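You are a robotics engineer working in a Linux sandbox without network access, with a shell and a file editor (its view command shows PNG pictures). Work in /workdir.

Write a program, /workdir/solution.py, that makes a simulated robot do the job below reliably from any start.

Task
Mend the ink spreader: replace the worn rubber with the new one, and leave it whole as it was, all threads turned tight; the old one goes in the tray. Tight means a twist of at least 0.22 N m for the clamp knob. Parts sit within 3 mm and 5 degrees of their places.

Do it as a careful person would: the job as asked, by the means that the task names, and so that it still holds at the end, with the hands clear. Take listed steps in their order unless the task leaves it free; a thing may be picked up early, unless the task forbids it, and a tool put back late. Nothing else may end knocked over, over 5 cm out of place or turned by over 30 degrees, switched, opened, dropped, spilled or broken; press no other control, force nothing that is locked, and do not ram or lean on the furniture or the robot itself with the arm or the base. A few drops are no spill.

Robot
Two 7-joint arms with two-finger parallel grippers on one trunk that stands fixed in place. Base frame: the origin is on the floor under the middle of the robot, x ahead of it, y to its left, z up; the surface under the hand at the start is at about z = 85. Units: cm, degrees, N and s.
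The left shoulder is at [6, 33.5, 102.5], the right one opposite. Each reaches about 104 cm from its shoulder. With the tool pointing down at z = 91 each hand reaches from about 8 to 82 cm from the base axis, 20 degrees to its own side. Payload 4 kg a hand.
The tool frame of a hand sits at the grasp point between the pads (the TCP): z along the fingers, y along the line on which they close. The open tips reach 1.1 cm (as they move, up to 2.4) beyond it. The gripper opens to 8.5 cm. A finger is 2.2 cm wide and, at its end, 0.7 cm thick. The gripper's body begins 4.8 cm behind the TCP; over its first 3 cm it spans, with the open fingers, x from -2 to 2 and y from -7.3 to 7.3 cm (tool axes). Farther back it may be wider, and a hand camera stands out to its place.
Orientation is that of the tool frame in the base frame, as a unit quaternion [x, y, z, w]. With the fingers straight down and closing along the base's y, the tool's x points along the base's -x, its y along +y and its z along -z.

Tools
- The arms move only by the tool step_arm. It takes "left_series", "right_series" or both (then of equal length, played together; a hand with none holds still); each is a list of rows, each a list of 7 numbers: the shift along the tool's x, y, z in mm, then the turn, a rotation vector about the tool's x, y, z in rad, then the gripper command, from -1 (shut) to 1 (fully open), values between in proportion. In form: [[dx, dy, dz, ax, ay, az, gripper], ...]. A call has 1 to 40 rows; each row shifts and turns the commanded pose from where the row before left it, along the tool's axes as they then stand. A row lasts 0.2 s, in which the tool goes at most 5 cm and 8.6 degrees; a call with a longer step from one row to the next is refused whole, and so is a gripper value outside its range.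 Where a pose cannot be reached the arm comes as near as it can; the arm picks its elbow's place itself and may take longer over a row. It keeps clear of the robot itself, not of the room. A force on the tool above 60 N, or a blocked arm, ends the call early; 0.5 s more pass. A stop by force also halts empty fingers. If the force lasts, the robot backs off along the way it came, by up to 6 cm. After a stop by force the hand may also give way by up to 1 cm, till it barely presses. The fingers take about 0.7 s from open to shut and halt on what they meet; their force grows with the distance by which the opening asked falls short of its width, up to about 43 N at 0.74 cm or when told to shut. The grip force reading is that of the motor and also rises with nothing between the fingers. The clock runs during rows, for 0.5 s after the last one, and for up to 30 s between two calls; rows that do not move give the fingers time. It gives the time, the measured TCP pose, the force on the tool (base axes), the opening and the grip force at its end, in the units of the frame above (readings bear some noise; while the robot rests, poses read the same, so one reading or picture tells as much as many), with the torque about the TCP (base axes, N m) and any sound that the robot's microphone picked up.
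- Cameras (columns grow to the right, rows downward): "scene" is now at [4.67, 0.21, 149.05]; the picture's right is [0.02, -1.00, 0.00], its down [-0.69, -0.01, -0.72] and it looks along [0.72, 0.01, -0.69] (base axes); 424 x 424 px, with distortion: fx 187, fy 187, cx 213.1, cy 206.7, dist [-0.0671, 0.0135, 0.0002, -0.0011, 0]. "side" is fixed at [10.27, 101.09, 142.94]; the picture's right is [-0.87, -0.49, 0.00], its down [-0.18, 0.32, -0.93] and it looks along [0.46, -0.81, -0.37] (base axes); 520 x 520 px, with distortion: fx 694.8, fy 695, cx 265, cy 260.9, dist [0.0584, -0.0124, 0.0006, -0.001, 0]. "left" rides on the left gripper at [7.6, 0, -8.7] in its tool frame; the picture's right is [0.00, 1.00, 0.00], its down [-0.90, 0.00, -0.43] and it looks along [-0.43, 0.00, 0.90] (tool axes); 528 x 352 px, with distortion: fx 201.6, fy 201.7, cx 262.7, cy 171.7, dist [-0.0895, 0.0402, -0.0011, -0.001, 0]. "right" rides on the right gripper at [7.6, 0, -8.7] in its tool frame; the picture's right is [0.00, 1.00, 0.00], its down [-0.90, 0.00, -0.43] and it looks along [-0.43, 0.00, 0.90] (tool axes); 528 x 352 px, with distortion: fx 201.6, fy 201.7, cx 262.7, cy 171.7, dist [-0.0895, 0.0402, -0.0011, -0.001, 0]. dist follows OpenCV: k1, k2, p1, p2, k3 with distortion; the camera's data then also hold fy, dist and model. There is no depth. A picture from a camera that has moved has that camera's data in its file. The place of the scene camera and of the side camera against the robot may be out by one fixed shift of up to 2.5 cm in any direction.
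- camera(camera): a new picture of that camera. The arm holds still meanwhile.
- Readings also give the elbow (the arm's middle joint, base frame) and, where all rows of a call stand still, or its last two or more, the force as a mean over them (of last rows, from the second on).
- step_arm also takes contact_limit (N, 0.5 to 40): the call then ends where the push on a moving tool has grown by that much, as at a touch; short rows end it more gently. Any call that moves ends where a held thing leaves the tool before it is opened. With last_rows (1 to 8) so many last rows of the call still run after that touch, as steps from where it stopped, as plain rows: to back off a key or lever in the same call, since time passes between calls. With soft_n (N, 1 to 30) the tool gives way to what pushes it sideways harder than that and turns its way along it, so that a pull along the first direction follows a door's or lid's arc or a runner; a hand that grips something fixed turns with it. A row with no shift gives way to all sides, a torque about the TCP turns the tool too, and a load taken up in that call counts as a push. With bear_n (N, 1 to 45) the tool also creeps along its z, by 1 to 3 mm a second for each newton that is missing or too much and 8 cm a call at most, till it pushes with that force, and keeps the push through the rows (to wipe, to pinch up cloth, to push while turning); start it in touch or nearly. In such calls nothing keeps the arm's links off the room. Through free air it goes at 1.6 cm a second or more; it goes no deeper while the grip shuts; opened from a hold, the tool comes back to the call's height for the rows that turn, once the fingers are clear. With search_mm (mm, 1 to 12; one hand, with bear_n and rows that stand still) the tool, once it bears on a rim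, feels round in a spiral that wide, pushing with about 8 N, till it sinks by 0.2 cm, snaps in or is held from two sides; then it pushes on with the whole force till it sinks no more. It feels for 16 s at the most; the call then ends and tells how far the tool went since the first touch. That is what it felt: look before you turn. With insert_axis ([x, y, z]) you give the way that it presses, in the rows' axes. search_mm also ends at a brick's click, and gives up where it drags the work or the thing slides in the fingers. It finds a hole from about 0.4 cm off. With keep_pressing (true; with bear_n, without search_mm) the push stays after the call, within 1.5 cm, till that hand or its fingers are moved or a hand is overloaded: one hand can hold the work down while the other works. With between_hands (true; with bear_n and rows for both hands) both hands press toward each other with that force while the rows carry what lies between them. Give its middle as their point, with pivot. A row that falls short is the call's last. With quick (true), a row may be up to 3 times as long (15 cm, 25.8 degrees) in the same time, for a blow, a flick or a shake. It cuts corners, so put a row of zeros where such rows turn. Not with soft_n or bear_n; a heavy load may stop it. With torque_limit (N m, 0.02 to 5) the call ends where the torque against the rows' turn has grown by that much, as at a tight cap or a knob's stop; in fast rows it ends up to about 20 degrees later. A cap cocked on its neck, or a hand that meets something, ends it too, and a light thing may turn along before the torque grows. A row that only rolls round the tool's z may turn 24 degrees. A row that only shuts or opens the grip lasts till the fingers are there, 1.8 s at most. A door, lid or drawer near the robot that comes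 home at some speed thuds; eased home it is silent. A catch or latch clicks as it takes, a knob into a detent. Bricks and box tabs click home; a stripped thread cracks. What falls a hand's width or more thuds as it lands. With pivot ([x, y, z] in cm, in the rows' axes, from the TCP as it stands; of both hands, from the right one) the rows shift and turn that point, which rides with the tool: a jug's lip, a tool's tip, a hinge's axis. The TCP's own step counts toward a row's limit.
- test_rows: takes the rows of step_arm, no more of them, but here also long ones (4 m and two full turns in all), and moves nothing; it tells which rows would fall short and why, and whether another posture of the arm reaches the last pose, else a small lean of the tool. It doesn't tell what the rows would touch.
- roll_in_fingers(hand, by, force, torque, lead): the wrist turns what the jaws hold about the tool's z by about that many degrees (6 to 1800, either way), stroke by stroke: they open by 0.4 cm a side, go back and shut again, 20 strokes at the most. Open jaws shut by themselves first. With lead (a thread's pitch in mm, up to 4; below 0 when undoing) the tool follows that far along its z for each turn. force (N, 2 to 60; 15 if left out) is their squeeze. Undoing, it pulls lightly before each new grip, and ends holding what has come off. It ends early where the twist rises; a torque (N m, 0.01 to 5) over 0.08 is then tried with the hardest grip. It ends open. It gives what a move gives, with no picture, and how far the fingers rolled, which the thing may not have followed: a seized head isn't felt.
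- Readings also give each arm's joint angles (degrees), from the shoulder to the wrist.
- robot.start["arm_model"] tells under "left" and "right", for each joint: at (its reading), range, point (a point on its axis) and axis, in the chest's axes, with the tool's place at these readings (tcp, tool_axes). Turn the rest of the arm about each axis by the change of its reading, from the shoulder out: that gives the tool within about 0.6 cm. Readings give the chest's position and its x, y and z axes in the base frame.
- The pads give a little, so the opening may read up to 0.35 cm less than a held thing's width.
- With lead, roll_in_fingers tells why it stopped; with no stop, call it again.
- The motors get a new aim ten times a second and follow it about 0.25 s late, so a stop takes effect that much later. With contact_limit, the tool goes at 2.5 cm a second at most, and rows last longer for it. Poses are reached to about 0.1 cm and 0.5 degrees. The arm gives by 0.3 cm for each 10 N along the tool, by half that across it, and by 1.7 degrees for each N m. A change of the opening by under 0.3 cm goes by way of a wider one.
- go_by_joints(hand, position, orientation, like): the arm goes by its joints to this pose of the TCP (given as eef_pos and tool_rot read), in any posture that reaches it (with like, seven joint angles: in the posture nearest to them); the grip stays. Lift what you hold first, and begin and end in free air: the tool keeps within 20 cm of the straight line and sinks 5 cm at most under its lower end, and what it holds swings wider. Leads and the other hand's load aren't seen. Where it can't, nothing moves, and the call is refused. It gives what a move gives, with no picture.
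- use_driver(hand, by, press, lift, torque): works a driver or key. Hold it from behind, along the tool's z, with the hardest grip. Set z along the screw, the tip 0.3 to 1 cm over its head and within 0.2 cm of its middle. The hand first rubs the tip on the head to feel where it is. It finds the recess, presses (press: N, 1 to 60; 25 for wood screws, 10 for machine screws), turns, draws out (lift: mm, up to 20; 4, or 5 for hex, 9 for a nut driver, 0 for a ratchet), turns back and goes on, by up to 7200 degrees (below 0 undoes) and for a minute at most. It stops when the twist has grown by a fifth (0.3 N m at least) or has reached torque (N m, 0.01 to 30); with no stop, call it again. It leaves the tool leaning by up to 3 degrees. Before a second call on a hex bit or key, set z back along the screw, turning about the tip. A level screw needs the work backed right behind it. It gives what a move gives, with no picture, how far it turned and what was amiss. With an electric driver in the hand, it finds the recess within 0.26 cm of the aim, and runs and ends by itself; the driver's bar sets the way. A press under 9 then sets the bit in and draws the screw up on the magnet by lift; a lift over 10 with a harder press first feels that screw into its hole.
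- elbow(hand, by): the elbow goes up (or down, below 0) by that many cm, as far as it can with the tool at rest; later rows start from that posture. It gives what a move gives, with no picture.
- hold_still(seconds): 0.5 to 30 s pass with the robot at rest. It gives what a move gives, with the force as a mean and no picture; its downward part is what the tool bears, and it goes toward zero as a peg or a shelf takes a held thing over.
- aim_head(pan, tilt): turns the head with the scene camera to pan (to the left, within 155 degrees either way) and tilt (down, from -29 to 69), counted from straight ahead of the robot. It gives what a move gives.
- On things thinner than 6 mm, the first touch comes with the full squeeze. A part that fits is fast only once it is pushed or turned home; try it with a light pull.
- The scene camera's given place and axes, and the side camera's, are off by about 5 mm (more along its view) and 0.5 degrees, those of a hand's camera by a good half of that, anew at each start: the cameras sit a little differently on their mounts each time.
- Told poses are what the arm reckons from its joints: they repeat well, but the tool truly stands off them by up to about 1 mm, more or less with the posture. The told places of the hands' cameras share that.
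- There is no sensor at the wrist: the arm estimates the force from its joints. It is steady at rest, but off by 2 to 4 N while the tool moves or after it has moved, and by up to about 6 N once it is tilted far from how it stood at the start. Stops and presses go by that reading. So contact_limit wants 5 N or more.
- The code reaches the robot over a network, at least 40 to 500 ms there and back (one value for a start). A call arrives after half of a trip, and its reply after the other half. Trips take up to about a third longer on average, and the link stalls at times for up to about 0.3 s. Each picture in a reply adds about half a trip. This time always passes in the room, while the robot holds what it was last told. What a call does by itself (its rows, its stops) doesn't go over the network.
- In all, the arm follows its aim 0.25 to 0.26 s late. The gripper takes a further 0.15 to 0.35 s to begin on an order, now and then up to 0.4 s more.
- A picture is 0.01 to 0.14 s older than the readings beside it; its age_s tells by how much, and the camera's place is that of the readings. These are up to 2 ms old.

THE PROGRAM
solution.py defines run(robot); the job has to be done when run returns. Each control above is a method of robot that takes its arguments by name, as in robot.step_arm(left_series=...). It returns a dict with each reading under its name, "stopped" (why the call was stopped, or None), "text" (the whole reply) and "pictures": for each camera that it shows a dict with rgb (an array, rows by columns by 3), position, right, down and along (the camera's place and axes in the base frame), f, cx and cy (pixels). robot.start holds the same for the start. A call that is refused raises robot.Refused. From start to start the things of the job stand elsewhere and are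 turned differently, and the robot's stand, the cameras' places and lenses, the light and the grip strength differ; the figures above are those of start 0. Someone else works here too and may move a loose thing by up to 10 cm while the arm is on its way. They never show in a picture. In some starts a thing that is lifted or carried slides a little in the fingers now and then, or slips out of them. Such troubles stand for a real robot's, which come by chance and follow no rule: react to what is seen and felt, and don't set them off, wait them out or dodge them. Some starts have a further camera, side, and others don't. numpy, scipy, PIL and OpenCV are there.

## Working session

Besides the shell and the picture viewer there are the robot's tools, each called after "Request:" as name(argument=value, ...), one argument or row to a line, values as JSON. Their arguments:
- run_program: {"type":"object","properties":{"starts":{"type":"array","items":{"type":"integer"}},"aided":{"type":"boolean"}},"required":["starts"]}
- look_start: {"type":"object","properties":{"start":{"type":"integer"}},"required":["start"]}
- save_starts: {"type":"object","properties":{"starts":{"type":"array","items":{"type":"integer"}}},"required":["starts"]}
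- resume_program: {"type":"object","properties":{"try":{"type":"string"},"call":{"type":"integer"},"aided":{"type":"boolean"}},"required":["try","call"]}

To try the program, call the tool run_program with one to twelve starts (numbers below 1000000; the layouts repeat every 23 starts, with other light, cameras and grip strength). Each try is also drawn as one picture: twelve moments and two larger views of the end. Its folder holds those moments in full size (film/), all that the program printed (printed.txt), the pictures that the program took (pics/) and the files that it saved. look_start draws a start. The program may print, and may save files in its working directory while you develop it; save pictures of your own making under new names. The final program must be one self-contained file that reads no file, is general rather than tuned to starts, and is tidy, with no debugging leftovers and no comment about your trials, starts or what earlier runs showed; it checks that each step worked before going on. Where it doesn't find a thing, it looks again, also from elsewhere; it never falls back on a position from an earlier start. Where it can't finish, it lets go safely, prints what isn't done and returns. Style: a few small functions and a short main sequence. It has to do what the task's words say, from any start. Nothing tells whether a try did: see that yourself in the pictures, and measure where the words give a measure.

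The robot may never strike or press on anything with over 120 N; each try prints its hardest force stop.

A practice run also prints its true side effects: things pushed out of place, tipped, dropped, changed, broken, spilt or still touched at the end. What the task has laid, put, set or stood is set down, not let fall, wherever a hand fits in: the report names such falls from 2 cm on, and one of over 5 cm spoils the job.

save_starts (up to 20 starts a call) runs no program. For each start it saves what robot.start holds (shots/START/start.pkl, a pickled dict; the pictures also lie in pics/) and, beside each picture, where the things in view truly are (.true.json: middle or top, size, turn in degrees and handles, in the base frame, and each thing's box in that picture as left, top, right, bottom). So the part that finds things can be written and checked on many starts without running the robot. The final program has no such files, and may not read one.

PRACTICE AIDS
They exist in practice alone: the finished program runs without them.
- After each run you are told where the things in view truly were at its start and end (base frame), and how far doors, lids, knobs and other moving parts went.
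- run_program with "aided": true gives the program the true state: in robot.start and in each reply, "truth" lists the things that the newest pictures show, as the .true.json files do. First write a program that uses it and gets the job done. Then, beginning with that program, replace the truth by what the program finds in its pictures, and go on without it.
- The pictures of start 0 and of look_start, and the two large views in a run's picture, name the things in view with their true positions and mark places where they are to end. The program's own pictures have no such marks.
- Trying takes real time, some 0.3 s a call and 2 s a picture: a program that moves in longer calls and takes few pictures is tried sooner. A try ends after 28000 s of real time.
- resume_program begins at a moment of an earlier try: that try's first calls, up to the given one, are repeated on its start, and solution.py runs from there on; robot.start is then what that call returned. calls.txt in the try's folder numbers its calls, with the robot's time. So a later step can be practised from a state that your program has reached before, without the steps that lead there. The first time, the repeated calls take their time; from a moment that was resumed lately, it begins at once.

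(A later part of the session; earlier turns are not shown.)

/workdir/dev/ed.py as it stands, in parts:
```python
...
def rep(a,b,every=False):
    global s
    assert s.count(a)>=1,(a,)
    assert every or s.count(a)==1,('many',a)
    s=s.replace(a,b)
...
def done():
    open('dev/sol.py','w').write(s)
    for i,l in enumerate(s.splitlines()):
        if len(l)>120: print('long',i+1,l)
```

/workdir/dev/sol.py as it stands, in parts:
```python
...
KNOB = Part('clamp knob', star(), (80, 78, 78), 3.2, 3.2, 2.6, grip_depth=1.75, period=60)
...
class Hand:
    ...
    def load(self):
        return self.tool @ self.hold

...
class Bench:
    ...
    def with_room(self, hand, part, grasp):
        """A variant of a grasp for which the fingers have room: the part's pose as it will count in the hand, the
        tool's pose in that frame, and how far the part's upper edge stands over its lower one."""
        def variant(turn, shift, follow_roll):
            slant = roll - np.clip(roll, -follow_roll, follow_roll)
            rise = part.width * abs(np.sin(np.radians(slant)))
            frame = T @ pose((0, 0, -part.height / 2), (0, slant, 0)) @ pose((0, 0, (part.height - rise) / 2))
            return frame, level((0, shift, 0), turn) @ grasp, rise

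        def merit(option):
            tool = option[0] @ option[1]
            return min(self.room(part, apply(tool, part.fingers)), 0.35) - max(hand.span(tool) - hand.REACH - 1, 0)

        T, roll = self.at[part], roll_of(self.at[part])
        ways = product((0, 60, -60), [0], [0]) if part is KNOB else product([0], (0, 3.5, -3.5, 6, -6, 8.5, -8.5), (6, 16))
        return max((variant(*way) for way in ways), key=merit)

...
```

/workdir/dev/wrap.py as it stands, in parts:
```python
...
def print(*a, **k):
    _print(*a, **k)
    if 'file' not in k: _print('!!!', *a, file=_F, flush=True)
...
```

```bash
cd /workdir; cat dev/wrap.py dev/inject.py dev/ed.py dev/tr.sh dev/d3.py dev/holds.py; ls; ls runs 2>/dev/null | tail -20
```

```text
# ======== development wrapper
import pickle, sys, traceback
_run, _LOG, _F = run, [], open('trace.txt', 'w')
def _p(*a): print(*a, file=_F, flush=True)
def _s(T): return '[%.2f %.2f %.2f | %.1f t%.0f r%.0f]' % (*T[:3, 3], yaw_of(T), tilt_of(T), roll_of(T))
def _who():
    return '<'.join(f.name for f in traceback.extract_stack()[::-1] if f.name[0] not in '_<' and f.name not in ('run', 'persist', 'play', 'call'))[:70]
class _Robot:
    def __init__(s, r): s.r, s.start, s.Refused, s.n = r, r.start, r.Refused, 0
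    def __getattr__(s, name):
        def call(**kw):
            r = getattr(s.r, name)(**kw); s.n += 1
            if name == 'camera':
                s.truth = {t['name']: t for t in r.get('truth', []) if 'centre' in t}
                return r
            h = kw.get('hand') or ('left' if 'left_series' in kw else 'right')
            T = pose(r[h + '_eef_pos'], Rotation.from_quat(r[h + '_tool_rot']).as_rotvec(degrees=True))
            _p('%3d t%.0f %s %s az %.1f op %.2f F %s Mz %s %s %s %s' % (s.n, r['t'], h[0], r[h + '_eef_pos'], (yaw_of(T) - 180) % 360, r[h + '_opening'], r[h + '_contact_force'], r[h + '_moment'][2], _who(), (r['stopped'] or '')[:90], r.get('fingers rolled', '')),
               [l for l in r['text'].splitlines() if 'sound' in l or 'heard' in l or 'short' in l] or '')
            return r
        return call
_look = Hand.look
def _look2(self):
    view = _look(self)
    _LOG.append(dict(n=self.robot.n, who=_who(), cam=self.name, picture=view.picture, tool=view.tool, opening=view.opening, mount=self.mount, load=view.load and (view.load[0].name, view.load[1]), truth=self.robot.truth))
    with open('log.pkl', 'ab') as f: pickle.dump(_LOG.pop(), f)
    _p('%3d PIC %s' % (self.robot.n, _who()), ('load ' + _s(view.load[1]) + ' hold ' + str(np.round(change(pose(rotvec=(180, 0, 0)), self.hold), 2).tolist())) if view.load else '',
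       '| T', ' '.join('%s %s %s/%s' % (n.split()[-1 if n[0] in 'cs' else 0], t['centre'], t['yaw'] + 90, t['tilt']) for n, t in self.robot.truth.items() if n in ('clamp knob', 'clamp bar', 'worn rubber', 'new rubber', 'spreader holder', 'tray')))
    return view
Hand.look = _look2
_depth = [0]
def _trace(name):
    f = globals()[name]
    def g(view, part, *a, **k):
        _depth[0] += 1
        try: r = f(view, part, *a, **k)
        finally: _depth[0] -= 1
        if name == 'calibrate': _p('      calibrate', np.round(r[0], 2).tolist(), _s(r[1]), round(r[2], 2))
        elif _depth[0] == 0 and not (name == 'search' and len(a) > 2 and a[1] == 12): _p('      %s %s %s %s' % (name, part.name, _s(r[0]), np.round(r[1], 2)))
        return r
    globals()[name] = g
for _n in ('fit', 'best_fit', 'search', 'sweep', 'calibrate'): _trace(_n)
_inspect = Bench.inspect
def _inspect2(self, part, *a):
    r = _inspect(self, part, *a); _p('      => %s %s %.2f' % (part.name, _s(r[0]), r[1])); return r
Bench.inspect = _inspect2
_print = print
def print(*a, **k):
    _print(*a, **k)
    if 'file' not in k: _print('!!!', *a, file=_F, flush=True)
def run(robot):
    _run(_Robot(robot))


# ======== drop injection (development only)
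_play, _rng, _budget = Hand.play, [None], [0]
def _play2(self, steps, **options):
    if _rng[0] is None: _rng[0] = np.random.default_rng(int(abs(self.robot.start['left_eef_pos'][0] * 1000 + self.robot.start['right_eef_pos'][1] * 100)) + SEED)
    if self.part and self.part in DROP and _budget[0] > 0 and 'bring' in _who() and len(steps) >= 3 and (self.part is KNOB or abs(self.hold[0, 3]) < 1.5):
        _budget[0] -= 1
        k, part = _rng[0].integers(0, len(steps) + 1), self.part
        rows = [[*map(float, 10 * s[:3]), *map(float, np.radians(s[3:])), -1.0 if i < k - 2 else (part.width + 0.9) / 4.25 - 1] for i, s in enumerate((list(steps) + [np.zeros(6)] * 4)[:k + 3])]
        self.robot.step_arm(**{f'{self.name}_series': rows[-40:]})
        _p('!!! injected drop of', part.name, k, len(steps))
        return _play(self, [np.zeros(6)])
    return _play(self, steps, **options)
Hand.play = _play2
_persist = persist
def persist(bench, step, tries=9):
    _budget[0] = PER_STEP if step is not let_go else 0
    return _persist(bench, step, tries)
s=open('dev/sol.py').read()
def rep(a,b,every=False):
    global s
    assert s.count(a)>=1,(a,)
    assert every or s.count(a)==1,('many',a)
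    s=s.replace(a,b)
def between(start,end,new):
    global s
    i=s.index(start); j=s.index(end,i)
    s=s[:i]+new+s[j:]
def done():
    open('dev/sol.py','w').write(s)
    for i,l in enumerate(s.splitlines()):
        if len(l)>120: print('long',i+1,l)
#!/bin/bash
# usage: tr.sh run from to  (compact trace)
awk -v a=$2 -v b=$3 '{ if ($1 ~ /^[0-9]+$/) n=$1; if (n>=a && n<=b) print }' runs/$1/trace.txt | sed -e 's/ | T .*//' -e 's/stopped in row/STOP/' -e 's/the force on the tool changed by as much as was asked.*//' -e 's/move<//' | cut -c1-${4:-170}
import sys; sys.path.insert(0,'dev')
import pickle, time
from sol import *
np.set_printoptions(precision=2,suppress=True,linewidth=200)
NAME={KNOB:'clamp knob',BAR:'clamp bar',WORN:'worn rubber',NEW:'new rubber',PLATE:'spreader holder',TRAY:'tray'}
PART={p.name:p for p in NAME}
def load(run):
    out={}
    with open(f'runs/{run}/log.pkl','rb') as f:
        while True:
            try: r=pickle.load(f)
            except EOFError: break
            v=View(r['picture'],r['tool'],r['opening'],r['mount'])
            v.load=r['load'] and (PART[r['load'][0]],r['load'][1]); v.truth=r['truth']; v.who=r['who']; v.cam=r['cam']; v.n=r['n']; v.mount=r['mount']
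            out[r['n']]=v
    return out
def true_pose(v,part):
    t=v.truth[NAME[part]]; c=np.array(t['centre']); c[2]+=part.height/2
    if part is PLATE: c+= [-2.2,0,-1.3]
    return level(c,t['yaw']+90)
def S(T): return '[%.2f %.2f %.2f | %.1f %.1f]' % (*T[:3, 3], yaw_of(T), tilt_of(T))
def save(f, im): cv2.imwrite(f, np.ascontiguousarray(im[..., ::-1]))
def draw(v,part=None,T=None,sc=2,box=None,gamma=1):
    im=cv2.resize(np.uint8(255*(v.picture['rgb']/255)**gamma),None,fx=sc,fy=sc,interpolation=cv2.INTER_CUBIC)
    if part:
        local,_,n,tg,found=find_edges(v,part,T,2.5)
        for p,q,f in zip(v.project(apply(T,local)),tg,found):
            cv2.circle(im,tuple(np.round((p+.5)*sc-.5).astype(int).tolist()),1,(0,255,0) if f and np.linalg.norm(p-q)<1 else (255,0,255),-1)
    if box: im=im[box[1]*sc:box[3]*sc,box[0]*sc:box[2]*sc]
    return im
def grid(ims,cols):
    ims=list(ims)
    while len(ims)%cols: ims.append(0*ims[0])
    return np.vstack([np.hstack(ims[i:i+cols]) for i in range(0,len(ims),cols)])
from d3 import *
for run in sys.argv[1:]:
    D=load(run); last=None; print('\n'+run,end='')
    for n,v in D.items():
        if not v.load: last=None; continue
        part=v.load[0]
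        if part is not last: print('\n  ',part.name,v.cam[0],n,end=': ')
        last=part
        if NAME[part] not in v.truth: print('?',end=' '); continue
        T=true_pose(v,part); h=(np.linalg.inv(v.tool)@T)[:3,3]; e=(np.linalg.inv(v.tool)@v.load[1])[:3,3]-h
        print('(%.1f %.1f t%d e%.1f,%.1f)'%(h[0],h[2],v.truth[NAME[part]]['tilt'],e[0],e[2]),end='')
print()
dev
pics
runs
shots
solution.py
start0
014_start0
015_start0
016_start0
016_start1
016_start2
016_start5
016_start6
016_start8
017_start0
017_start2
017_start3
017_start4
017_start7
017_start9
018_start10
018_start11
018_start12
018_start13
018_start14
018_start15
```

```bash
cd /workdir; python - <<'E'
exec(open('dev/ed.py').read())
rep("""        ways = product((0, 60, -60), [0], [0]) if part is KNOB else product([0], (0, 3.5, -3.5, 6, -6, 8.5, -8.5), (6, 16))
""","""        shifts = 0, 3.5, -3.5, 6, -6, 8.5, -8.5
        ways = product((0, 60, -60), [0], [0]) if part is KNOB else product([0], shifts, (6, 16))
""")
done()
E
cat dev/sol.py dev/wrap.py > solution.py; python -c "import solution"; rm -f trace.txt
```

```text
(no output)
```

Request:
run_program(
  starts=[16,17,18],
  aided=true,
)

```text
start 16: the program ran to its end; ended at 628 s after 197 calls; force stops 0; side effects: none; picture: runs/019_start16/film.png
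truly, at the start (base frame, cm): new rubber middle [72.0, -13.0, 87.4], turned -90.0 degrees; clamp bar middle [62.0, 11.0, 88.4], turned -90.0 degrees; clamp knob middle [62.0, 11.0, 90.2], turned -90.0 degrees; worn rubber middle [60.8, 11.0, 87.4], turned -90.0 degrees; tray top [73.5, 35.0, 86.6], turned -90.0 degrees; spreader holder middle [64.7, 11.0, 87.9], turned -90.0 degrees; spreader parts board middle [65.0, 11.0, 86.0], turned -90.0 degrees
truly, at the end (base frame, cm): new rubber middle [72.0, -13.0, 87.4], turned -90.0 degrees; clamp bar middle [59.5, 6.7, 88.4], turned -87.0 degrees; clamp knob middle [53.7, 28.0, 87.5], turned 90.0 degrees; worn rubber middle [60.8, 11.0, 87.4], turned -90.0 degrees; tray top [73.5, 35.0, 86.6], turned -90.0 degrees; front panel of the first station middle [42.7, -58.2, 85.0], its own corners [[38.8, -42.5, 85.0], [38.4, -72.5, 85.0], [49.0, -74.9, 85.0], [50.2, -43.1, 85.0]], 100% lying open; middle panel of the first station middle [58.9, -59.7, 85.0], its own corners [[55.0, -44.2, 85.0], [54.7, -74.0, 85.0], [65.1, -76.0, 85.0], [66.4, -45.0, 85.0]], 100% lying open; tray middle [73.5, 35.0, 87.4], turned -90.0 degrees; small squeegee middle [53.7, 67.0, 88.4], turned -90.0 degrees; spreader holder middle [64.6, 11.0, 87.9], turned -90.0 degrees; spreader parts board middle [65.0, 11.0, 86.0], turned -90.0 degrees
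Trouble: the fingers met something beside the worn rubber.
Trouble: the fingers met something beside the worn rubber.
Trouble: the fingers met something beside the worn rubber.
Trouble: the fingers met something beside the worn rubber.
Trouble: the fingers met something beside the worn rubber.
Trouble: the fingers met something beside the worn rubber.
Trouble: the fingers met something beside the worn rubber.
Not done: put the worn rubber in the tray; fit the new rubber; fit the clamp bar; screw the clamp knob on tight.

start 17: the program ran to its end; ended at 705 s after 192 calls; force stops 0; side effects: none; picture: runs/019_start17/film.png
truly, at the start (base frame, cm): new rubber middle [72.0, -23.0, 87.4], turned -90.0 degrees; clamp bar middle [62.0, 1.0, 88.4], turned -90.0 degrees; clamp knob middle [62.0, 1.0, 90.2], turned -90.0 degrees; worn rubber middle [60.8, 1.0, 87.4], turned -90.0 degrees; tray top [73.5, 25.0, 86.6], turned -90.0 degrees; spreader holder middle [64.7, 1.0, 87.9], turned -90.0 degrees; spreader parts board middle [65.0, 1.0, 86.0], turned -90.0 degrees; tray middle [73.5, 25.0, 87.4], turned -90.0 degrees
truly, at the end (base frame, cm): new rubber middle [60.8, 0.9, 87.4], turned -90.0 degrees; clamp bar middle [62.1, 0.9, 88.4], turned -90.0 degrees; clamp knob middle [62.0, 1.0, 90.2], turned -149.0 degrees; worn rubber middle [73.5, 24.9, 87.0], turned -90.0 degrees; tray top [73.5, 25.0, 86.6], turned -90.0 degrees; small squeegee middle [53.7, 57.0, 88.4], turned -90.0 degrees; front panel of the first station middle [42.7, -68.2, 85.0], its own corners [[38.8, -52.5, 85.0], [38.4, -82.5, 85.0], [49.0, -84.9, 85.0], [50.2, -53.1, 85.0]], 100% lying open; tray middle [73.5, 25.0, 87.4], turned -90.0 degrees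; sample screen middle [72.5, 57.0, 86.3], turned -90.0 degrees; middle panel of the first station middle [58.9, -69.7, 85.0], its own corners [[55.0, -54.2, 85.0], [54.7, -84.0, 85.0], [65.1, -86.0, 85.0], [66.4, -55.0, 85.0]], 100% lying open
Trouble: the clamp bar is no longer where it was seen.
The spreader is mended.

start 18: the program ran to its end; ended at 1658 s after 509 calls; force stops 0; side effects: none; picture: runs/019_start18/film.png
truly, at the start (base frame, cm): new rubber middle [72.0, -18.0, 87.4], turned -90.0 degrees; clamp bar middle [62.0, 6.0, 88.4], turned -90.0 degrees; clamp knob middle [62.0, 6.0, 90.2], turned -90.0 degrees; worn rubber middle [60.8, 6.0, 87.4], turned -90.0 degrees; tray top [73.5, 30.0, 86.6], turned -90.0 degrees; spreader holder middle [64.7, 6.0, 87.9], turned -90.0 degrees; spreader parts board middle [65.0, 6.0, 86.0], turned -90.0 degrees
truly, at the end (base frame, cm): new rubber middle [72.0, -18.0, 87.4], turned -90.0 degrees; clamp bar middle [53.5, -8.0, 86.7], turned -90.0 degrees; clamp knob middle [53.5, 23.0, 87.5], turned 89.0 degrees; worn rubber middle [62.8, 13.4, 88.9], turned -90.0 degrees; tray top [73.5, 30.0, 86.6], turned -90.0 degrees; small squeegee middle [53.7, 62.0, 88.4], turned -90.0 degrees; front panel of the first station middle [42.7, -63.2, 85.0], its own corners [[38.8, -47.5, 85.0], [38.4, -77.5, 85.0], [49.0, -79.9, 85.0], [50.2, -48.1, 85.0]], 100% lying open; tray middle [73.5, 30.0, 87.4], turned -90.0 degrees; middle panel of the first station middle [58.9, -64.7, 85.0], its own corners [[55.0, -49.2, 85.0], [54.7, -79.0, 85.0], [65.1, -81.0, 85.0], [66.4, -50.0, 85.0]], 100% lying open; spreader holder middle [64.7, 5.9, 87.9], turned -90.0 degrees; spreader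 parts board middle [65.0, 6.0, 86.0], turned -90.0 degrees
truly, parts that move: first near register stop slides from -40 (shut) to 40 (open) mm: 0 at the start, 0 to 0 on the way, 0 at the end
Trouble: the worn rubber slipped out of the fingers.
Trouble: the worn rubber is nowhere to be seen.
Trouble: the fingers met something beside the worn rubber.
Trouble: the fingers met something beside the worn rubber.
Trouble: the worn rubber is no longer where it was seen.
Trouble: the fingers met something beside the worn rubber.
Trouble: the fingers met something beside the worn rubber.
Not done: put the worn rubber in the tray; fit the new rubber; fit the clamp bar; screw the clamp knob on tight.
```

```bash
cd /workdir; grep -n "" runs/019_start16/trace.txt | sed -n '95,175p' | sed -e 's/move<//' -e 's/stopped in row/STOP/' | cut -d: -f2- | cut -c1-260
```

```text
 72 t346 l [60.0, 7.43, 93.05] az 271.5 op 2.59 F [0.1, 1.2, -1.3] Mz 0.01 lower<set_down<lay_aside   ['left hand out of reach, approached as far as the arm can: row 3 (row 3: joint 1 at its end (1 is at the shoulder); short by 0.5 cm and 1.0 degrees)']
 73 t348 l [59.62, 6.99, 92.73] az 272.0 op 2.59 F [-0.5, 0.3, -1.7] Mz -0.09 lower<set_down<lay_aside   ['left hand out of reach, approached as far as the arm can: row 4 (row 4: joint 1 at its end (1 is at the shoulder); short by 0.4 cm and 0.0 degrees)']
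 74 t349 l [59.47, 6.86, 92.63] az 272.0 op 2.59 F [0.0, 2.0, -1.4] Mz -0.1 lower<set_down<lay_aside   ['left hand out of reach, approached as far as the arm can: row 3 (row 3: joint 1 at its end (1 is at the shoulder); short by 0.4 cm and 0.0 degrees)']
 75 t351 l [59.45, 6.71, 92.5] az 272.4 op 2.59 F [0.1, -0.4, -2.0] Mz -0.03 lower<set_down<lay_aside   ['left hand out of reach, approached as far as the arm can: row 2 (row 2: joint 1 at its end (1 is at the shoulder); short by 0.4 cm and 0.0 degrees)']
 76 t352 l [59.42, 6.73, 92.52] az 272.3 op 3.55 F [0.2, 1.5, 0.9] Mz -0.02 open_to<release<lay_aside   
 77 t353 l [59.51, 6.79, 93.53] az 272.3 op 3.55 F [1.0, 1.5, -0.7] Mz -0.14 rise<release<lay_aside   ['left hand out of reach, approached as far as the arm can: row 2 (row 2: joint 1 at its end (1 is at the shoulder); short by 1.0 cm and 0.0 degrees)']
 78 t355 l [59.42, 6.94, 95.43] az 272.8 op 3.55 F [-0.4, 0.2, -0.8] Mz -0.16 rise<travel<view_from<inspect<locate<scrap_worn_rubber   
 79 t357 l [61.06, 10.83, 95.5] az 269.7 op 8.52 F [0.2, -0.6, 0.2] Mz -0.13 reach<travel<view_from<inspect<locate<scrap_worn_rubber   
 80 PIC view_from<inspect<locate<scrap_worn_rubber  | T new [72.0, -13.0, 87.4] 0.0/0 bar [59.5, 6.7, 88.4] 3.0/0 knob [53.7, 28.1, 87.5] 180.0/0 worn [60.8, 11.0, 87.4] 0.0/0 holder [64.7, 11.0, 87.9] 0.0/0 tray [73.5, 35.0, 87.4] 0.0/0
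      search worn rubber [63.13 10.95 87.87 | -177.3 t0 r0] 0.64
 81 t362 l [61.04, 10.96, 96.49] az 194.8 op 8.52 F [-0.1, 0.4, -1.1] Mz -0.17 reach<travel<view_from<inspect<locate<scrap_worn_rubber   
 82 PIC view_from<inspect<locate<scrap_worn_rubber  | T new [72.0, -13.0, 87.4] 0.0/0 bar [59.5, 6.7, 88.4] 3.0/0 knob [53.7, 28.1, 87.5] 180.0/0 worn [60.8, 11.0, 87.4] 0.0/0 holder [64.7, 11.0, 87.9] 0.0/0 tray [73.5, 35.0, 87.4] 0.0/0
 83 t367 l [61.03, 11.02, 96.55] az 344.7 op 8.52 F [1.1, -0.5, 0.5] Mz -0.11 reach<travel<view_from<inspect<locate<scrap_worn_rubber   
 84 PIC view_from<inspect<locate<scrap_worn_rubber  | T new [72.0, -13.0, 87.4] 0.0/0 bar [59.5, 6.7, 88.4] 3.0/0 knob [53.7, 28.1, 87.5] 180.0/0 worn [60.8, 11.0, 87.4] 0.0/0 holder [64.7, 11.0, 87.9] 0.0/0 tray [73.5, 35.0, 87.4] 0.0/0
      best_fit worn rubber [63.02 10.80 87.45 | 1.2 t8 r-7] 0.41
      sweep worn rubber [63.13 10.80 87.54 | -178.7 t13 r12] 0.54
      => worn rubber [63.13 10.80 87.54 | -178.7 t13 r12] 0.54
 85 t384 l [63.06, 10.79, 95.41] az 271.1 op 8.52 F [-0.3, -0.1, -0.2] Mz -0.13 reach<travel<view_from<inspect<locate<scrap_worn_rubber   
 86 PIC view_from<inspect<locate<scrap_worn_rubber  | T new [72.0, -13.0, 87.4] 0.0/0 bar [59.5, 6.7, 88.4] 3.0/0 knob [53.7, 28.1, 87.5] 180.0/0 worn [60.8, 11.0, 87.4] 0.0/0 holder [64.7, 11.0, 87.9] 0.0/0 tray [73.5, 35.0, 87.4] 0.0/0
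      search worn rubber [63.11 10.84 87.54 | -179.7 t13 r12] 0.73
      => worn rubber [63.11 10.84 87.54 | -179.7 t13 r12] 0.73
 87 t386 l [63.15, 10.8, 95.41] az 270.6 op 8.52 F [-0.2, 0.1, -1.2] Mz -0.09 reach<travel<view_from<inspect<locate<straddle<fetch<fetch_square   
 88 PIC view_from<inspect<locate<straddle<fetch<fetch_squarely<scrap_worn_rubb  | T new [72.0, -13.0, 87.4] 0.0/0 bar [59.5, 6.7, 88.4] 3.0/0 knob [53.7, 28.1, 87.5] 180.0/0 worn [60.8, 11.0, 87.4] 0.0/0 holder [64.7, 11.0, 87.9] 0.0/0 tray [73.5, 35.0, 87.4] 
      search worn rubber [63.13 11.53 87.56 | -179.7 t13 r12] 0.42
 89 t391 l [63.09, 10.89, 96.56] az 194.9 op 8.52 F [-0.5, 0.4, 0.6] Mz -0.15 reach<travel<view_from<inspect<locate<straddle<fetch<fetch_square   
 90 PIC view_from<inspect<locate<straddle<fetch<fetch_squarely<scrap_worn_rubb  | T new [72.0, -13.0, 87.4] 0.0/0 bar [59.5, 6.7, 88.4] 3.0/0 knob [53.7, 28.1, 87.5] 180.0/0 worn [60.8, 11.0, 87.4] 0.0/0 holder [64.7, 11.0, 87.9] 0.0/0 tray [73.5, 35.0, 87.4] 
 91 t396 l [63.25, 11.07, 96.53] az 345.6 op 8.52 F [-0.6, 0.8, -0.4] Mz -0.21 reach<travel<view_from<inspect<locate<straddle<fetch<fetch_square   
 92 PIC view_from<inspect<locate<straddle<fetch<fetch_squarely<scrap_worn_rubb  | T new [72.0, -13.0, 87.4] 0.0/0 bar [59.5, 6.7, 88.4] 3.0/0 knob [53.7, 28.1, 87.5] 180.0/0 worn [60.8, 11.0, 87.4] 0.0/0 holder [64.7, 11.0, 87.9] 0.0/0 tray [73.5, 35.0, 87.4] 
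      best_fit worn rubber [60.71 8.43 89.59 | 1.3 t12 r12] 0.23
      sweep worn rubber [63.08 10.70 87.56 | -179.3 t10 r9] 0.56
      => worn rubber [63.08 10.70 87.56 | -179.3 t10 r9] 0.56
 93 t413 l [63.24, 18.84, 95.51] az 270.7 op 6.31 F [-0.3, -0.9, -0.1] Mz -0.09 reach<straddle<fetch<fetch_squarely<scrap_worn_rubber   
 94 t416 l [63.18, 19.04, 90.97] az 271.0 op 6.36 F [-1.2, 0.2, 3.7] Mz -0.05 lower<straddle<fetch<fetch_squarely<scrap_worn_rubber   
 95 PIC straddle<fetch<fetch_squarely<scrap_worn_rubber  | T new [72.0, -13.0, 87.4] 0.0/0 bar [59.5, 6.7, 88.4] 3.0/0 knob [53.7, 28.1, 87.5] 180.0/0 worn [60.8, 11.0, 87.4] 0.0/0 holder [64.7, 11.0, 87.9] 0.0/0 tray [73.5, 35.0, 87.4] 0.0/0
      fit worn rubber [63.14 10.65 87.55 | -179.0 t10 r9] [0.71 0.41]
 96 t418 l [63.32, 19.03, 90.9] az 271.4 op 6.41 F [0.2, 1.0, 6.1] Mz -0.01 reach<straddle<fetch<fetch_squarely<scrap_worn_rubber   
 97 t419 l [63.31, 19.01, 90.89] az 271.6 op 6.43 F [0.1, 1.2, 7.9] Mz 0.0 reach<straddle<fetch<fetch_squarely<scrap_worn_rubber   
 98 t420 l [63.32, 19.02, 90.89] az 271.3 op 6.48 F [1.9, 1.3, 8.6] Mz -0.03 reach<straddle<fetch<fetch_squarely<scrap_worn_rubber   
 99 t421 l [63.37, 19.04, 90.96] az 271.5 op 6.36 F [1.1, 0.6, 3.7] Mz -0.14 lower<straddle<fetch<fetch_squarely<scrap_worn_rubber STOP 3 (left hand): the force on the tool changed by as much as was asked; the c  
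100 t423 l [63.27, 19.01, 91.01] az 271.2 op 6.36 F [-0.5, 0.3, 1.4] Mz -0.23 lower<straddle<fetch<fetch_squarely<scrap_worn_rubber STOP 4 (left hand): the force on the tool changed by as much as was asked; the c  
!!! Trouble: the fingers met something beside the worn rubber.
101 t424 l [63.3, 18.9, 95.37] az 270.7 op 6.31 F [-1.2, 0.0, 0.4] Mz -0.25 rise<tidy_hands   
102 t426 l [63.21, 10.79, 95.47] az 271.5 op 8.52 F [-0.3, 0.9, 0.2] Mz -0.11 reach<travel<view_from<inspect<locate<scrap_worn_rubber   
103 PIC view_from<inspect<locate<scrap_worn_rubber  | T new [72.0, -13.0, 87.4] 0.0/0 bar [59.5, 6.7, 88.4] 3.0/0 knob [53.7, 28.1, 87.5] 180.0/0 worn [60.8, 11.0, 87.4] 0.0/0 holder [64.7, 11.0, 87.9] 0.0/0 tray [73.5, 35.0, 87.4] 0.0/0
      search worn rubber [63.05 10.82 87.57 | -179.4 t10 r9] 0.62
104 t431 l [63.22, 10.74, 96.51] az 196.2 op 8.52 F [1.7, 1.0, -0.6] Mz -0.14 reach<travel<view_from<inspect<locate<scrap_worn_rubber   
105 PIC view_from<inspect<locate<scrap_worn_rubber  | T new [72.0, -13.0, 87.4] 0.0/0 bar [59.5, 6.7, 88.4] 3.0/0 knob [53.7, 28.1, 87.5] 180.0/0 worn [60.8, 11.0, 87.4] 0.0/0 holder [64.7, 11.0, 87.9] 0.0/0 tray [73.5, 35.0, 87.4] 0.0/0
106 t433 l [63.22, 10.77, 96.47] az 212.2 op 8.52 F [0.7, 0.7, 0.0] Mz -0.17 reach<travel<view_from<inspect<locate<scrap_worn_rubber   ['left hand out of reach, approached as far as the arm can: row 3 (row 3: joint 1 at its end (1 is at the shoulder); short by
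107 t437 l [63.2, 10.8, 96.44] az 346.2 op 8.52 F [-0.8, 0.9, -0.7] Mz -0.05 reach<travel<view_from<inspect<locate<scrap_worn_rubber   
108 PIC view_from<inspect<locate<scrap_worn_rubber  | T new [72.0, -13.0, 87.4] 0.0/0 bar [59.5, 6.7, 88.4] 3.0/0 knob [53.7, 28.1, 87.5] 180.0/0 worn [60.8, 11.0, 87.4] 0.0/0 holder [64.7, 11.0, 87.9] 0.0/0 tray [73.5, 35.0, 87.4] 0.0/0
      best_fit worn rubber [60.74 8.30 89.58 | 1.1 t12 r11] 0.23
      sweep worn rubber [63.20 10.93 87.67 | -179.7 t17 r17] 0.59
      => worn rubber [63.20 10.93 87.67 | -179.7 t17 r17] 0.59
109 t454 l [63.11, 10.76, 95.44] az 269.5 op 8.52 F [0.3, 0.4, -0.1] Mz -0.05 reach<travel<view_from<inspect<locate<straddle<fetch<fetch_square   
110 PIC view_from<inspect<locate<straddle<fetch<fetch_squarely<scrap_worn_rubb  | T new [72.0, -13.0, 87.4] 0.0/0 bar [59.5, 6.7, 88.4] 3.0/0 knob [53.7, 28.1, 87.5] 180.0/0 worn [60.8, 11.0, 87.4] 0.0/0 holder [64.7, 11.0, 87.9] 0.0/0 tray [73.5, 35.0, 87.4] 
      search worn rubber [63.17 10.90 87.68 | 180.0 t17 r17] 0.78
      => worn rubber [63.17 10.90 87.68 | 180.0 t17 r17] 0.78
111 t456 l [63.39, 17.07, 95.55] az 270.3 op 6.31 F [-0.5, -0.6, 0.7] Mz -0.26 reach<straddle<fetch<fetch_squarely<scrap_worn_rubber   
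112 t459 l [63.4, 17.06, 90.98] az 270.3 op 6.36 F [-0.6, -0.3, 4.6] Mz 0.02 lower<straddle<fetch<fetch_squarely<scrap_worn_rubber   
113 PIC straddle<fetch<fetch_squarely<scrap_worn_rubber  | T new [72.0, -13.0, 87.4] 0.0/0 bar [59.5, 6.7, 88.4] 3.0/0 knob [53.7, 28.1, 87.5] 180.0/0 worn [60.8, 11.0, 87.4] 0.0/0 holder [64.7, 11.0, 87.9] 0.0/0 tray [73.5, 35.0, 87.4] 0.0/0
      fit worn rubber [63.21 10.80 87.67 | -179.6 t17 r17] [0.59 0.41]
114 t460 l [63.53, 17.03, 90.93] az 270.5 op 6.41 F [0.2, 0.7, 6.6] Mz 0.01 reach<straddle<fetch<fetch_squarely<scrap_worn_rubber   
115 t462 l [63.43, 17.08, 90.98] az 270.2 op 6.43 F [3.4, 2.4, 6.7] Mz -0.15 reach<straddle<fetch<fetch_squarely<scrap_worn_rubber   
116 t462 l [63.47, 17.01, 90.88] az 270.6 op 6.48 F [2.1, 4.2, 9.5] Mz -0.03 reach<straddle<fetch<fetch_squarely<scrap_worn_rubber   
117 t464 l [63.62, 17.0, 90.86] az 270.6 op 6.41 F [-2.6, 1.6, 3.2] Mz -0.12 lower<straddle<fetch<fetch_squarely<scrap_worn_rubber STOP 4 (left hand): the force on the tool changed by as much as was asked; the c  
118 t466 l [63.65, 17.0, 90.87] az 270.6 op 6.41 F [1.2, 2.0, 1.9] Mz -0.23 lower<straddle<fetch<fetch_squarely<scrap_worn_rubber STOP 4 (left hand): the force on the tool changed by as much as was asked; the c  
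!!! Trouble: the fingers met something beside the worn rubber.
119 t468 l [63.65, 17.04, 95.39] az 270.7 op 6.36 F [0.4, 0.8, -1.2] Mz -0.2 rise<tidy_hands   
120 t469 l [63.15, 10.77, 95.46] az 270.2 op 8.52 F [-0.4, -0.1, 0.2] Mz -0.18 reach<travel<view_from<inspect<locate<scrap_worn_rubber   
121 PIC view_from<inspect<locate<scrap_worn_rubber  | T new [72.0, -13.0, 87.4] 0.0/0 bar [59.5, 6.7, 88.4] 3.0/0 knob [53.7, 28.1, 87.5] 180.0/0 worn [60.8, 11.0, 87.4] 0.0/0 holder [64.7, 11.0, 87.9] 0.0/0 tray [73.5, 35.0, 87.4] 0.0/0
      search worn rubber [63.15 10.90 87.69 | -180.0 t17 r17] 0.78
      => worn rubber [63.15 10.90 87.69 | -180.0 t17 r17] 0.78
122 t470 l [63.15, 10.91, 95.5] az 270.2 op 8.52 F [1.6, -0.4, 0.4] Mz -0.1 reach<travel<view_from<inspect<locate<straddle<fetch<fetch_square   
123 PIC view_from<inspect<locate<straddle<fetch<fetch_squarely<scrap_worn_rubb  | T new [72.0, -13.0, 87.4] 0.0/0 bar [59.5, 6.7, 88.4] 3.0/0 knob [53.7, 28.1, 87.5] 180.0/0 worn [60.8, 11.0, 87.4] 0.0/0 holder [64.7, 11.0, 87.9] 0.0/0 tray [73.5, 35.0, 87.4] 
      search worn rubber [63.14 10.64 87.69 | -179.9 t17 r17] 0.53
124 t476 l [63.28, 11.18, 96.45] az 199.2 op 8.52 F [1.6, -0.1, -0.2] Mz -0.16 reach<travel<view_from<inspect<locate<straddle<fetch<fetch_square   ['left hand out of reach, approached as far as the arm can: row 10 (row 10: joint 1 at its end (1 is at the shoul
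125 PIC view_from<inspect<locate<straddle<fetch<fetch_squarely<scrap_worn_rubb  | T new [72.0, -13.0, 87.4] 0.0/0 bar [59.5, 6.7, 88.4] 3.0/0 knob [53.7, 28.1, 87.5] 180.0/0 worn [60.8, 11.0, 87.4] 0.0/0 holder [64.7, 11.0, 87.9] 0.0/0 tray [73.5, 35.0, 87.4] 
126 t481 l [63.19, 10.93, 96.46] az 345.1 op 8.52 F [-0.7, 0.3, -0.2] Mz -0.25 reach<travel<view_from<inspect<locate<straddle<fetch<fetch_square   
127 PIC view_from<inspect<locate<straddle<fetch<fetch_squarely<scrap_worn_rubb  | T new [72.0, -13.0, 87.4] 0.0/0 bar [59.5, 6.7, 88.4] 3.0/0 knob [53.7, 28.1, 87.5] 180.0/0 worn [60.8, 11.0, 87.4] 0.0/0 holder [64.7, 11.0, 87.9] 0.0/0 tray [73.5, 35.0, 87.4] 
      best_fit worn rubber [60.70 8.44 89.56 | 1.1 t12 r12] 0.26
      sweep worn rubber [63.15 10.87 87.57 | -179.5 t14 r14] 0.59
```

View /workdir/runs/019_start16/film.png

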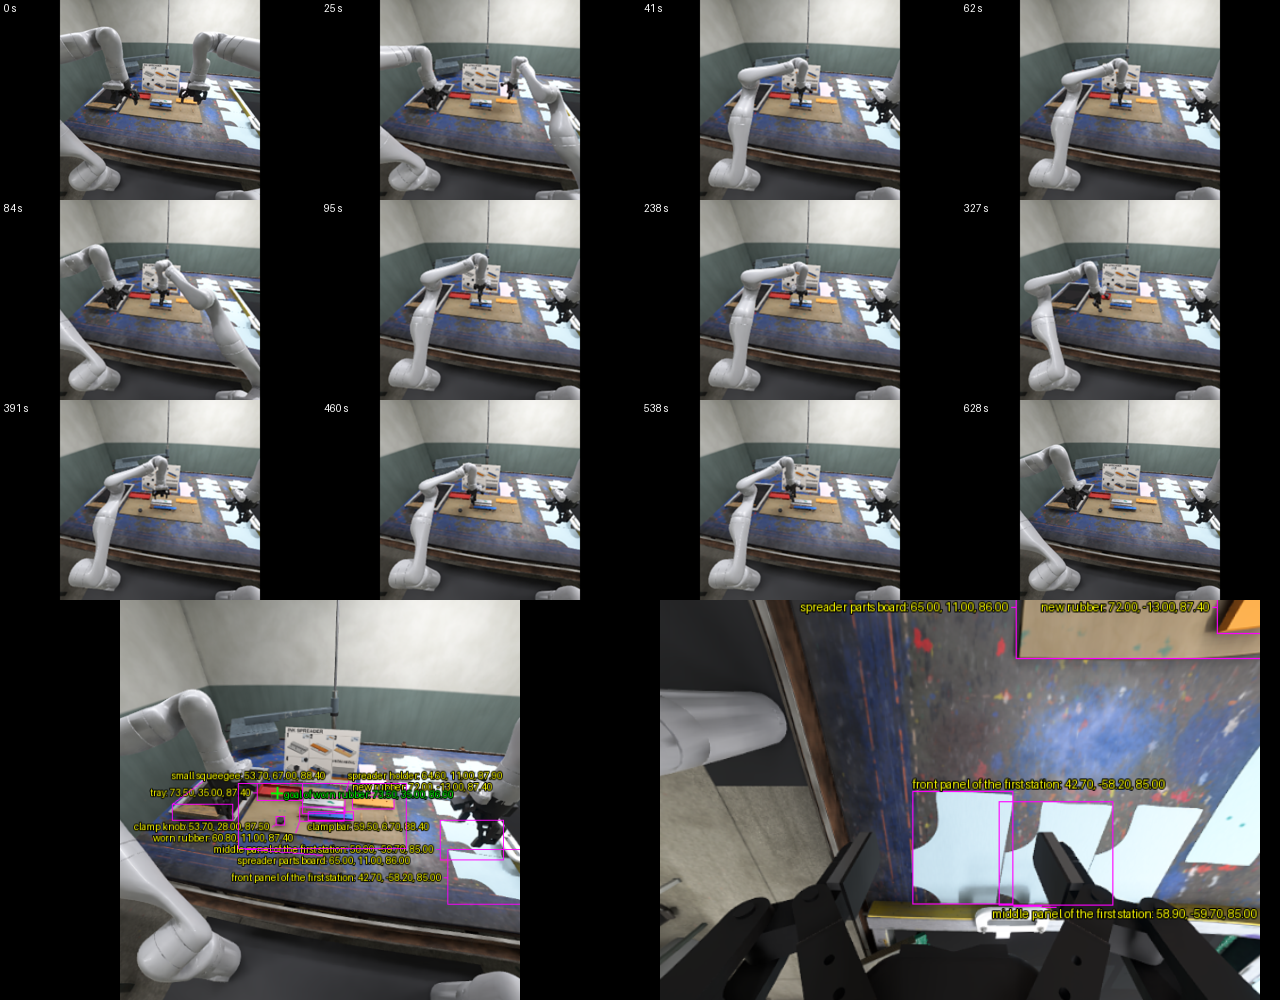

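```bash
cd /workdir; grep -c "out of reach" runs/01[6-9]*/trace.txt; grep -h -o "joint [0-9] at its end" runs/01[6-9]*/trace.txt | sort | uniq -c; ls runs/019_start16; head -c 1500 runs/019_start16/calls.txt; python - <<'E'
import pickle,glob
s=pickle.load(open(sorted(glob.glob('shots/*/start.pkl'))[0],'rb'))
import json
m=s['arm_model']
for side in ('left','right'):
    print(side)
    a=m[side]
    print(a if not isinstance(a,dict) else json.dumps(a,default=str)[:1500])
E
dev/tr.sh 019_start16 55 72 200
```

```text
runs/016_start0/trace.txt:0
runs/016_start1/trace.txt:0
runs/016_start2/trace.txt:0
runs/016_start5/trace.txt:0
runs/016_start6/trace.txt:0
runs/016_start8/trace.txt:0
runs/017_start0/trace.txt:0
runs/017_start2/trace.txt:0
runs/017_start3/trace.txt:0
runs/017_start4/trace.txt:0
runs/017_start7/trace.txt:0
runs/017_start9/trace.txt:0
runs/018_start10/trace.txt:9
runs/018_start11/trace.txt:0
runs/018_start12/trace.txt:0
runs/018_start13/trace.txt:0
runs/018_start14/trace.txt:21
runs/018_start15/trace.txt:0
runs/019_start16/trace.txt:10
runs/019_start17/trace.txt:0
runs/019_start18/trace.txt:75
     10 joint 1 at its end
     39 joint 4 at its end
calls.txt
film
film.png
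log.pkl
pics
printed.txt
solution.py
trace.txt
1 3.1 s step_arm
2 5.7 s step_arm
3 6.0 s camera
4 10.3 s step_arm
5 10.7 s camera
6 17.1 s step_arm
7 20.7 s step_arm
8 21.0 s camera
9 25.5 s step_arm
10 25.8 s camera
11 30.1 s step_arm
12 30.4 s camera
13 34.6 s step_arm
14 37.6 s step_arm
15 37.9 s camera
16 41.0 s step_arm
17 44.0 s step_arm
18 45.5 s step_arm
19 46.7 s step_arm
20 49.9 s step_arm
21 50.2 s camera
22 55.8 s step_arm
23 56.2 s camera
24 60.3 s step_arm
25 60.6 s camera
26 62.5 s step_arm
27 62.8 s camera
28 67.1 s step_arm
29 71.2 s step_arm
30 71.5 s camera
31 77.3 s step_arm
32 77.6 s camera
33 81.7 s step_arm
34 82.0 s camera
35 83.8 s step_arm
36 84.1 s camera
37 89.2 s step_arm
38 92.8 s step_arm
39 93.2 s camera
40 94.5 s step_arm
41 94.8 s camera
42 97.0 s step_arm
43 98.4 s step_arm
44 98.7 s camera
45 99.8 s step_arm
46 102.5 s step_arm
47 165.0 s roll_in_fingers
48 238.0 s roll_in_fingers
49 309.8 s roll_in_fingers
50 310.8 s step_arm
51 311.2 s camera
52 317.0 s step_arm
53 317.9 s step_arm
54 318.2 s camera
55 323.4 s step_arm
56 324.8 s step_arm
57 326.8 s step_arm
58 328.8 s step_arm
59 329.1 s camera
60 331.1 s step_arm
61 333.5 s step_arm
62 333.8 s camera
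63 334.9 s step_arm
64 336.9 s step_arm
65 338.5 s step_arm
66 340.5 s step_arm
67 340.8 s camera
68 342.4 s step_arm
69 343.4 s step_arm
70 344.4 s step_arm
71 344.8 s camera
72 346.4 s step_arm
73 348.0 s step_arm
74 349.4 s step_arm
75 350.6 s step_arm
76 352.0 s step_arm
77 353.2 s step_arm
78 354.9 s step_arm
79 356.6 s step_arm
80left
{"at": [-2.67, 7.78, -24.39, 79.81, 3.23, 92.95, 158.81], "range": [[-175.0, 175.0], [-126.0, 126.0], [-175.0, 175.0], [2.0, 145.0], [-175.0, 175.0], [-117.0, 117.0], [-175.0, 175.0]], "point": [[6.0, 33.0, -12.84], [5.98, 33.54, 0.0], [8.79, 34.31, 20.84], [11.4, 33.85, 41.72], [30.55, 25.68, 42.88], [40.4, 21.81, 43.46], [40.43, 21.78, 26.71]], "axis": [[0.0, 0.0, -1.0], [-0.0466, 0.9989, 0.0], [0.1353, 0.0063, 0.9908], [0.3663, 0.9288, -0.0559], [0.93, -0.3636, 0.054], [0.3641, 0.9314, 0.0004], [0.0024, -0.0005, -1.0]], "slides": [false, false, false, false, false, false, false], "tcp": [40.47, 21.78, 12.51], "tool_axes": [[-1.0, 0.0029, -0.0024], [0.0029, 1.0, -0.0005], [0.0024, -0.0005, -1.0]]}
right
{"at": [17.79, 1.86, -13.18, 82.08, 0.43, 96.08, 149.07], "range": [[-175.0, 175.0], [-126.0, 126.0], [-175.0, 175.0], [2.0, 145.0], [-175.0, 175.0], [-117.0, 117.0], [-175.0, 175.0]], "point": [[6.0, -33.0, -12.84], [6.16, -33.51, 0.0], [7.01, -33.91, 21.03], [7.33, -33.15, 42.06], [24.79, -21.96, 44.28], [33.81, -16.53, 45.41], [33.81, -16.51, 28.66]], "axis": [[0.0, 0.0, 1.0], [-0.3055, 0.9522, 0.0], [-0.031, -0.0099, -0.9995], [-0.5145, 0.8575, 0.0074], [-0.853, -0.5109, -0.1063], [-0.5138, 0.8579, -0.0001], [-0.0004, -0.0001, 1.0]], "slides": [false, false, false, false, false, false, false], "tcp": [33.82, -16.51, 14.46], "tool_axes": [[-1.0, 0.0003, -0.0004], [0.0003, 1.0, 0.0001], [0.0004, 0.0001, -1.0]]}
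 55 t323 l [53.79, 28.06, 89.8] az 269.8 op 3.19 F [0.2, 1.0, 1.4] Mz 0.07 lower<set_down<lay_aside<take_knob_off STOP 20 (left hand): 
 56 t325 l [53.79, 28.06, 89.8] az 269.8 op 4.20 F [-0.2, 0.9, 1.3] Mz 0.09 open_to<release<lay_aside<take_knob_off   
 57 t327 l [53.78, 28.05, 95.45] az 269.8 op 4.20 F [0.5, 1.0, -2.6] Mz -0.3 rise<release<lay_aside<take_knob_off   
 58 t329 l [62.23, 11.01, 95.74] az 270.1 op 8.47 F [-0.4, 1.0, 0.2] Mz -0.11 reach<travel<view_from<inspect<locate<straddle<fetch<lay_aside   
 59 PIC view_from<inspect<locate<straddle<fetch<lay_aside 
      search clamp bar [62.00 10.88 88.87 | 0.2 t0 r-0] 0.89
      => clamp bar [62.00 10.88 88.87 | 0.2 t0 r0] 0.89
 60 t331 l [62.07, 10.89, 95.57] az 270.0 op 3.89 F [0.1, 1.4, 0.1] Mz -0.1 reach<straddle<fetch<lay_aside   
 61 t334 l [61.94, 10.83, 91.79] az 270.2 op 3.89 F [0.1, -0.6, 0.0] Mz 0.0 lower<straddle<fetch<lay_aside   
 62 PIC straddle<fetch<lay_aside 
      fit clamp bar [62.00 10.88 88.87 | 0.2 t0 r0] [0.96 0.94]
 63 t335 l [62.02, 10.87, 91.8] az 270.0 op 3.89 F [0.0, -0.9, 0.5] Mz -0.09 reach<straddle<fetch<lay_aside   
 64 t337 l [62.01, 10.87, 90.36] az 270.4 op 3.89 F [0.3, 0.6, 0.4] Mz -0.03 lower<straddle<fetch<lay_aside   
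 65 t338 l [62.0, 10.88, 90.38] az 270.4 op 2.59 F [0.6, 0.1, 0.7] Mz -0.03 open_to<fetch<lay_aside   
 66 t340 l [62.0, 10.93, 93.1] az 270.4 op 2.59 F [-0.8, 0.4, -1.1] Mz -0.15 fetch<lay_aside   
      best_fit clamp bar [62.02 10.91 91.58 | 0.2 t0 r-0] 1.0
 67 PIC fetch<lay_aside load [62.02 10.91 91.58 | 0.2 t0 r-0] hold [0.02, 0.02, -1.52, 0.08, 0.22, 89.78]
 68 t342 l [60.23, 7.97, 93.18] az 271.0 op 2.59 F [0.6, 0.0, -1.5] Mz -0.2 reach<bring<lay_aside   ['left hand out of reach, approached as far as the arm can: row 3 (row 3: joint 1 at its end (1 is a
 69 t343 l [60.17, 7.79, 93.17] az 271.0 op 2.59 F [0.3, -0.1, -1.0] Mz -0.11 reach<bring<lay_aside   ['left hand out of reach, approached as far as the arm can: row 1 (row 1: joint 1 at its end (1 is
 70 t344 l [60.09, 7.66, 93.18] az 271.0 op 2.59 F [1.5, 0.0, -1.3] Mz -0.09 reach<bring<lay_aside   ['left hand out of reach, approached as far as the arm can: row 1 (row 1: joint 1 at its end (1 is 
      best_fit clamp bar [60.14 7.64 91.69 | 0.7 t0 r0] 0.99
 71 PIC bring<lay_aside load [60.14 7.64 91.69 | 0.7 t0 r0] hold [0.01, 0.04, -1.49, 0.05, 0.21, 89.71]
 72 t346 l [60.0, 7.43, 93.05] az 271.5 op 2.59 F [0.1, 1.2, -1.3] Mz 0.01 lower<set_down<lay_aside   ['left hand out of reach, approached as far as the arm can: row 3 (row 3: joint 1 at its end (1 is
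```

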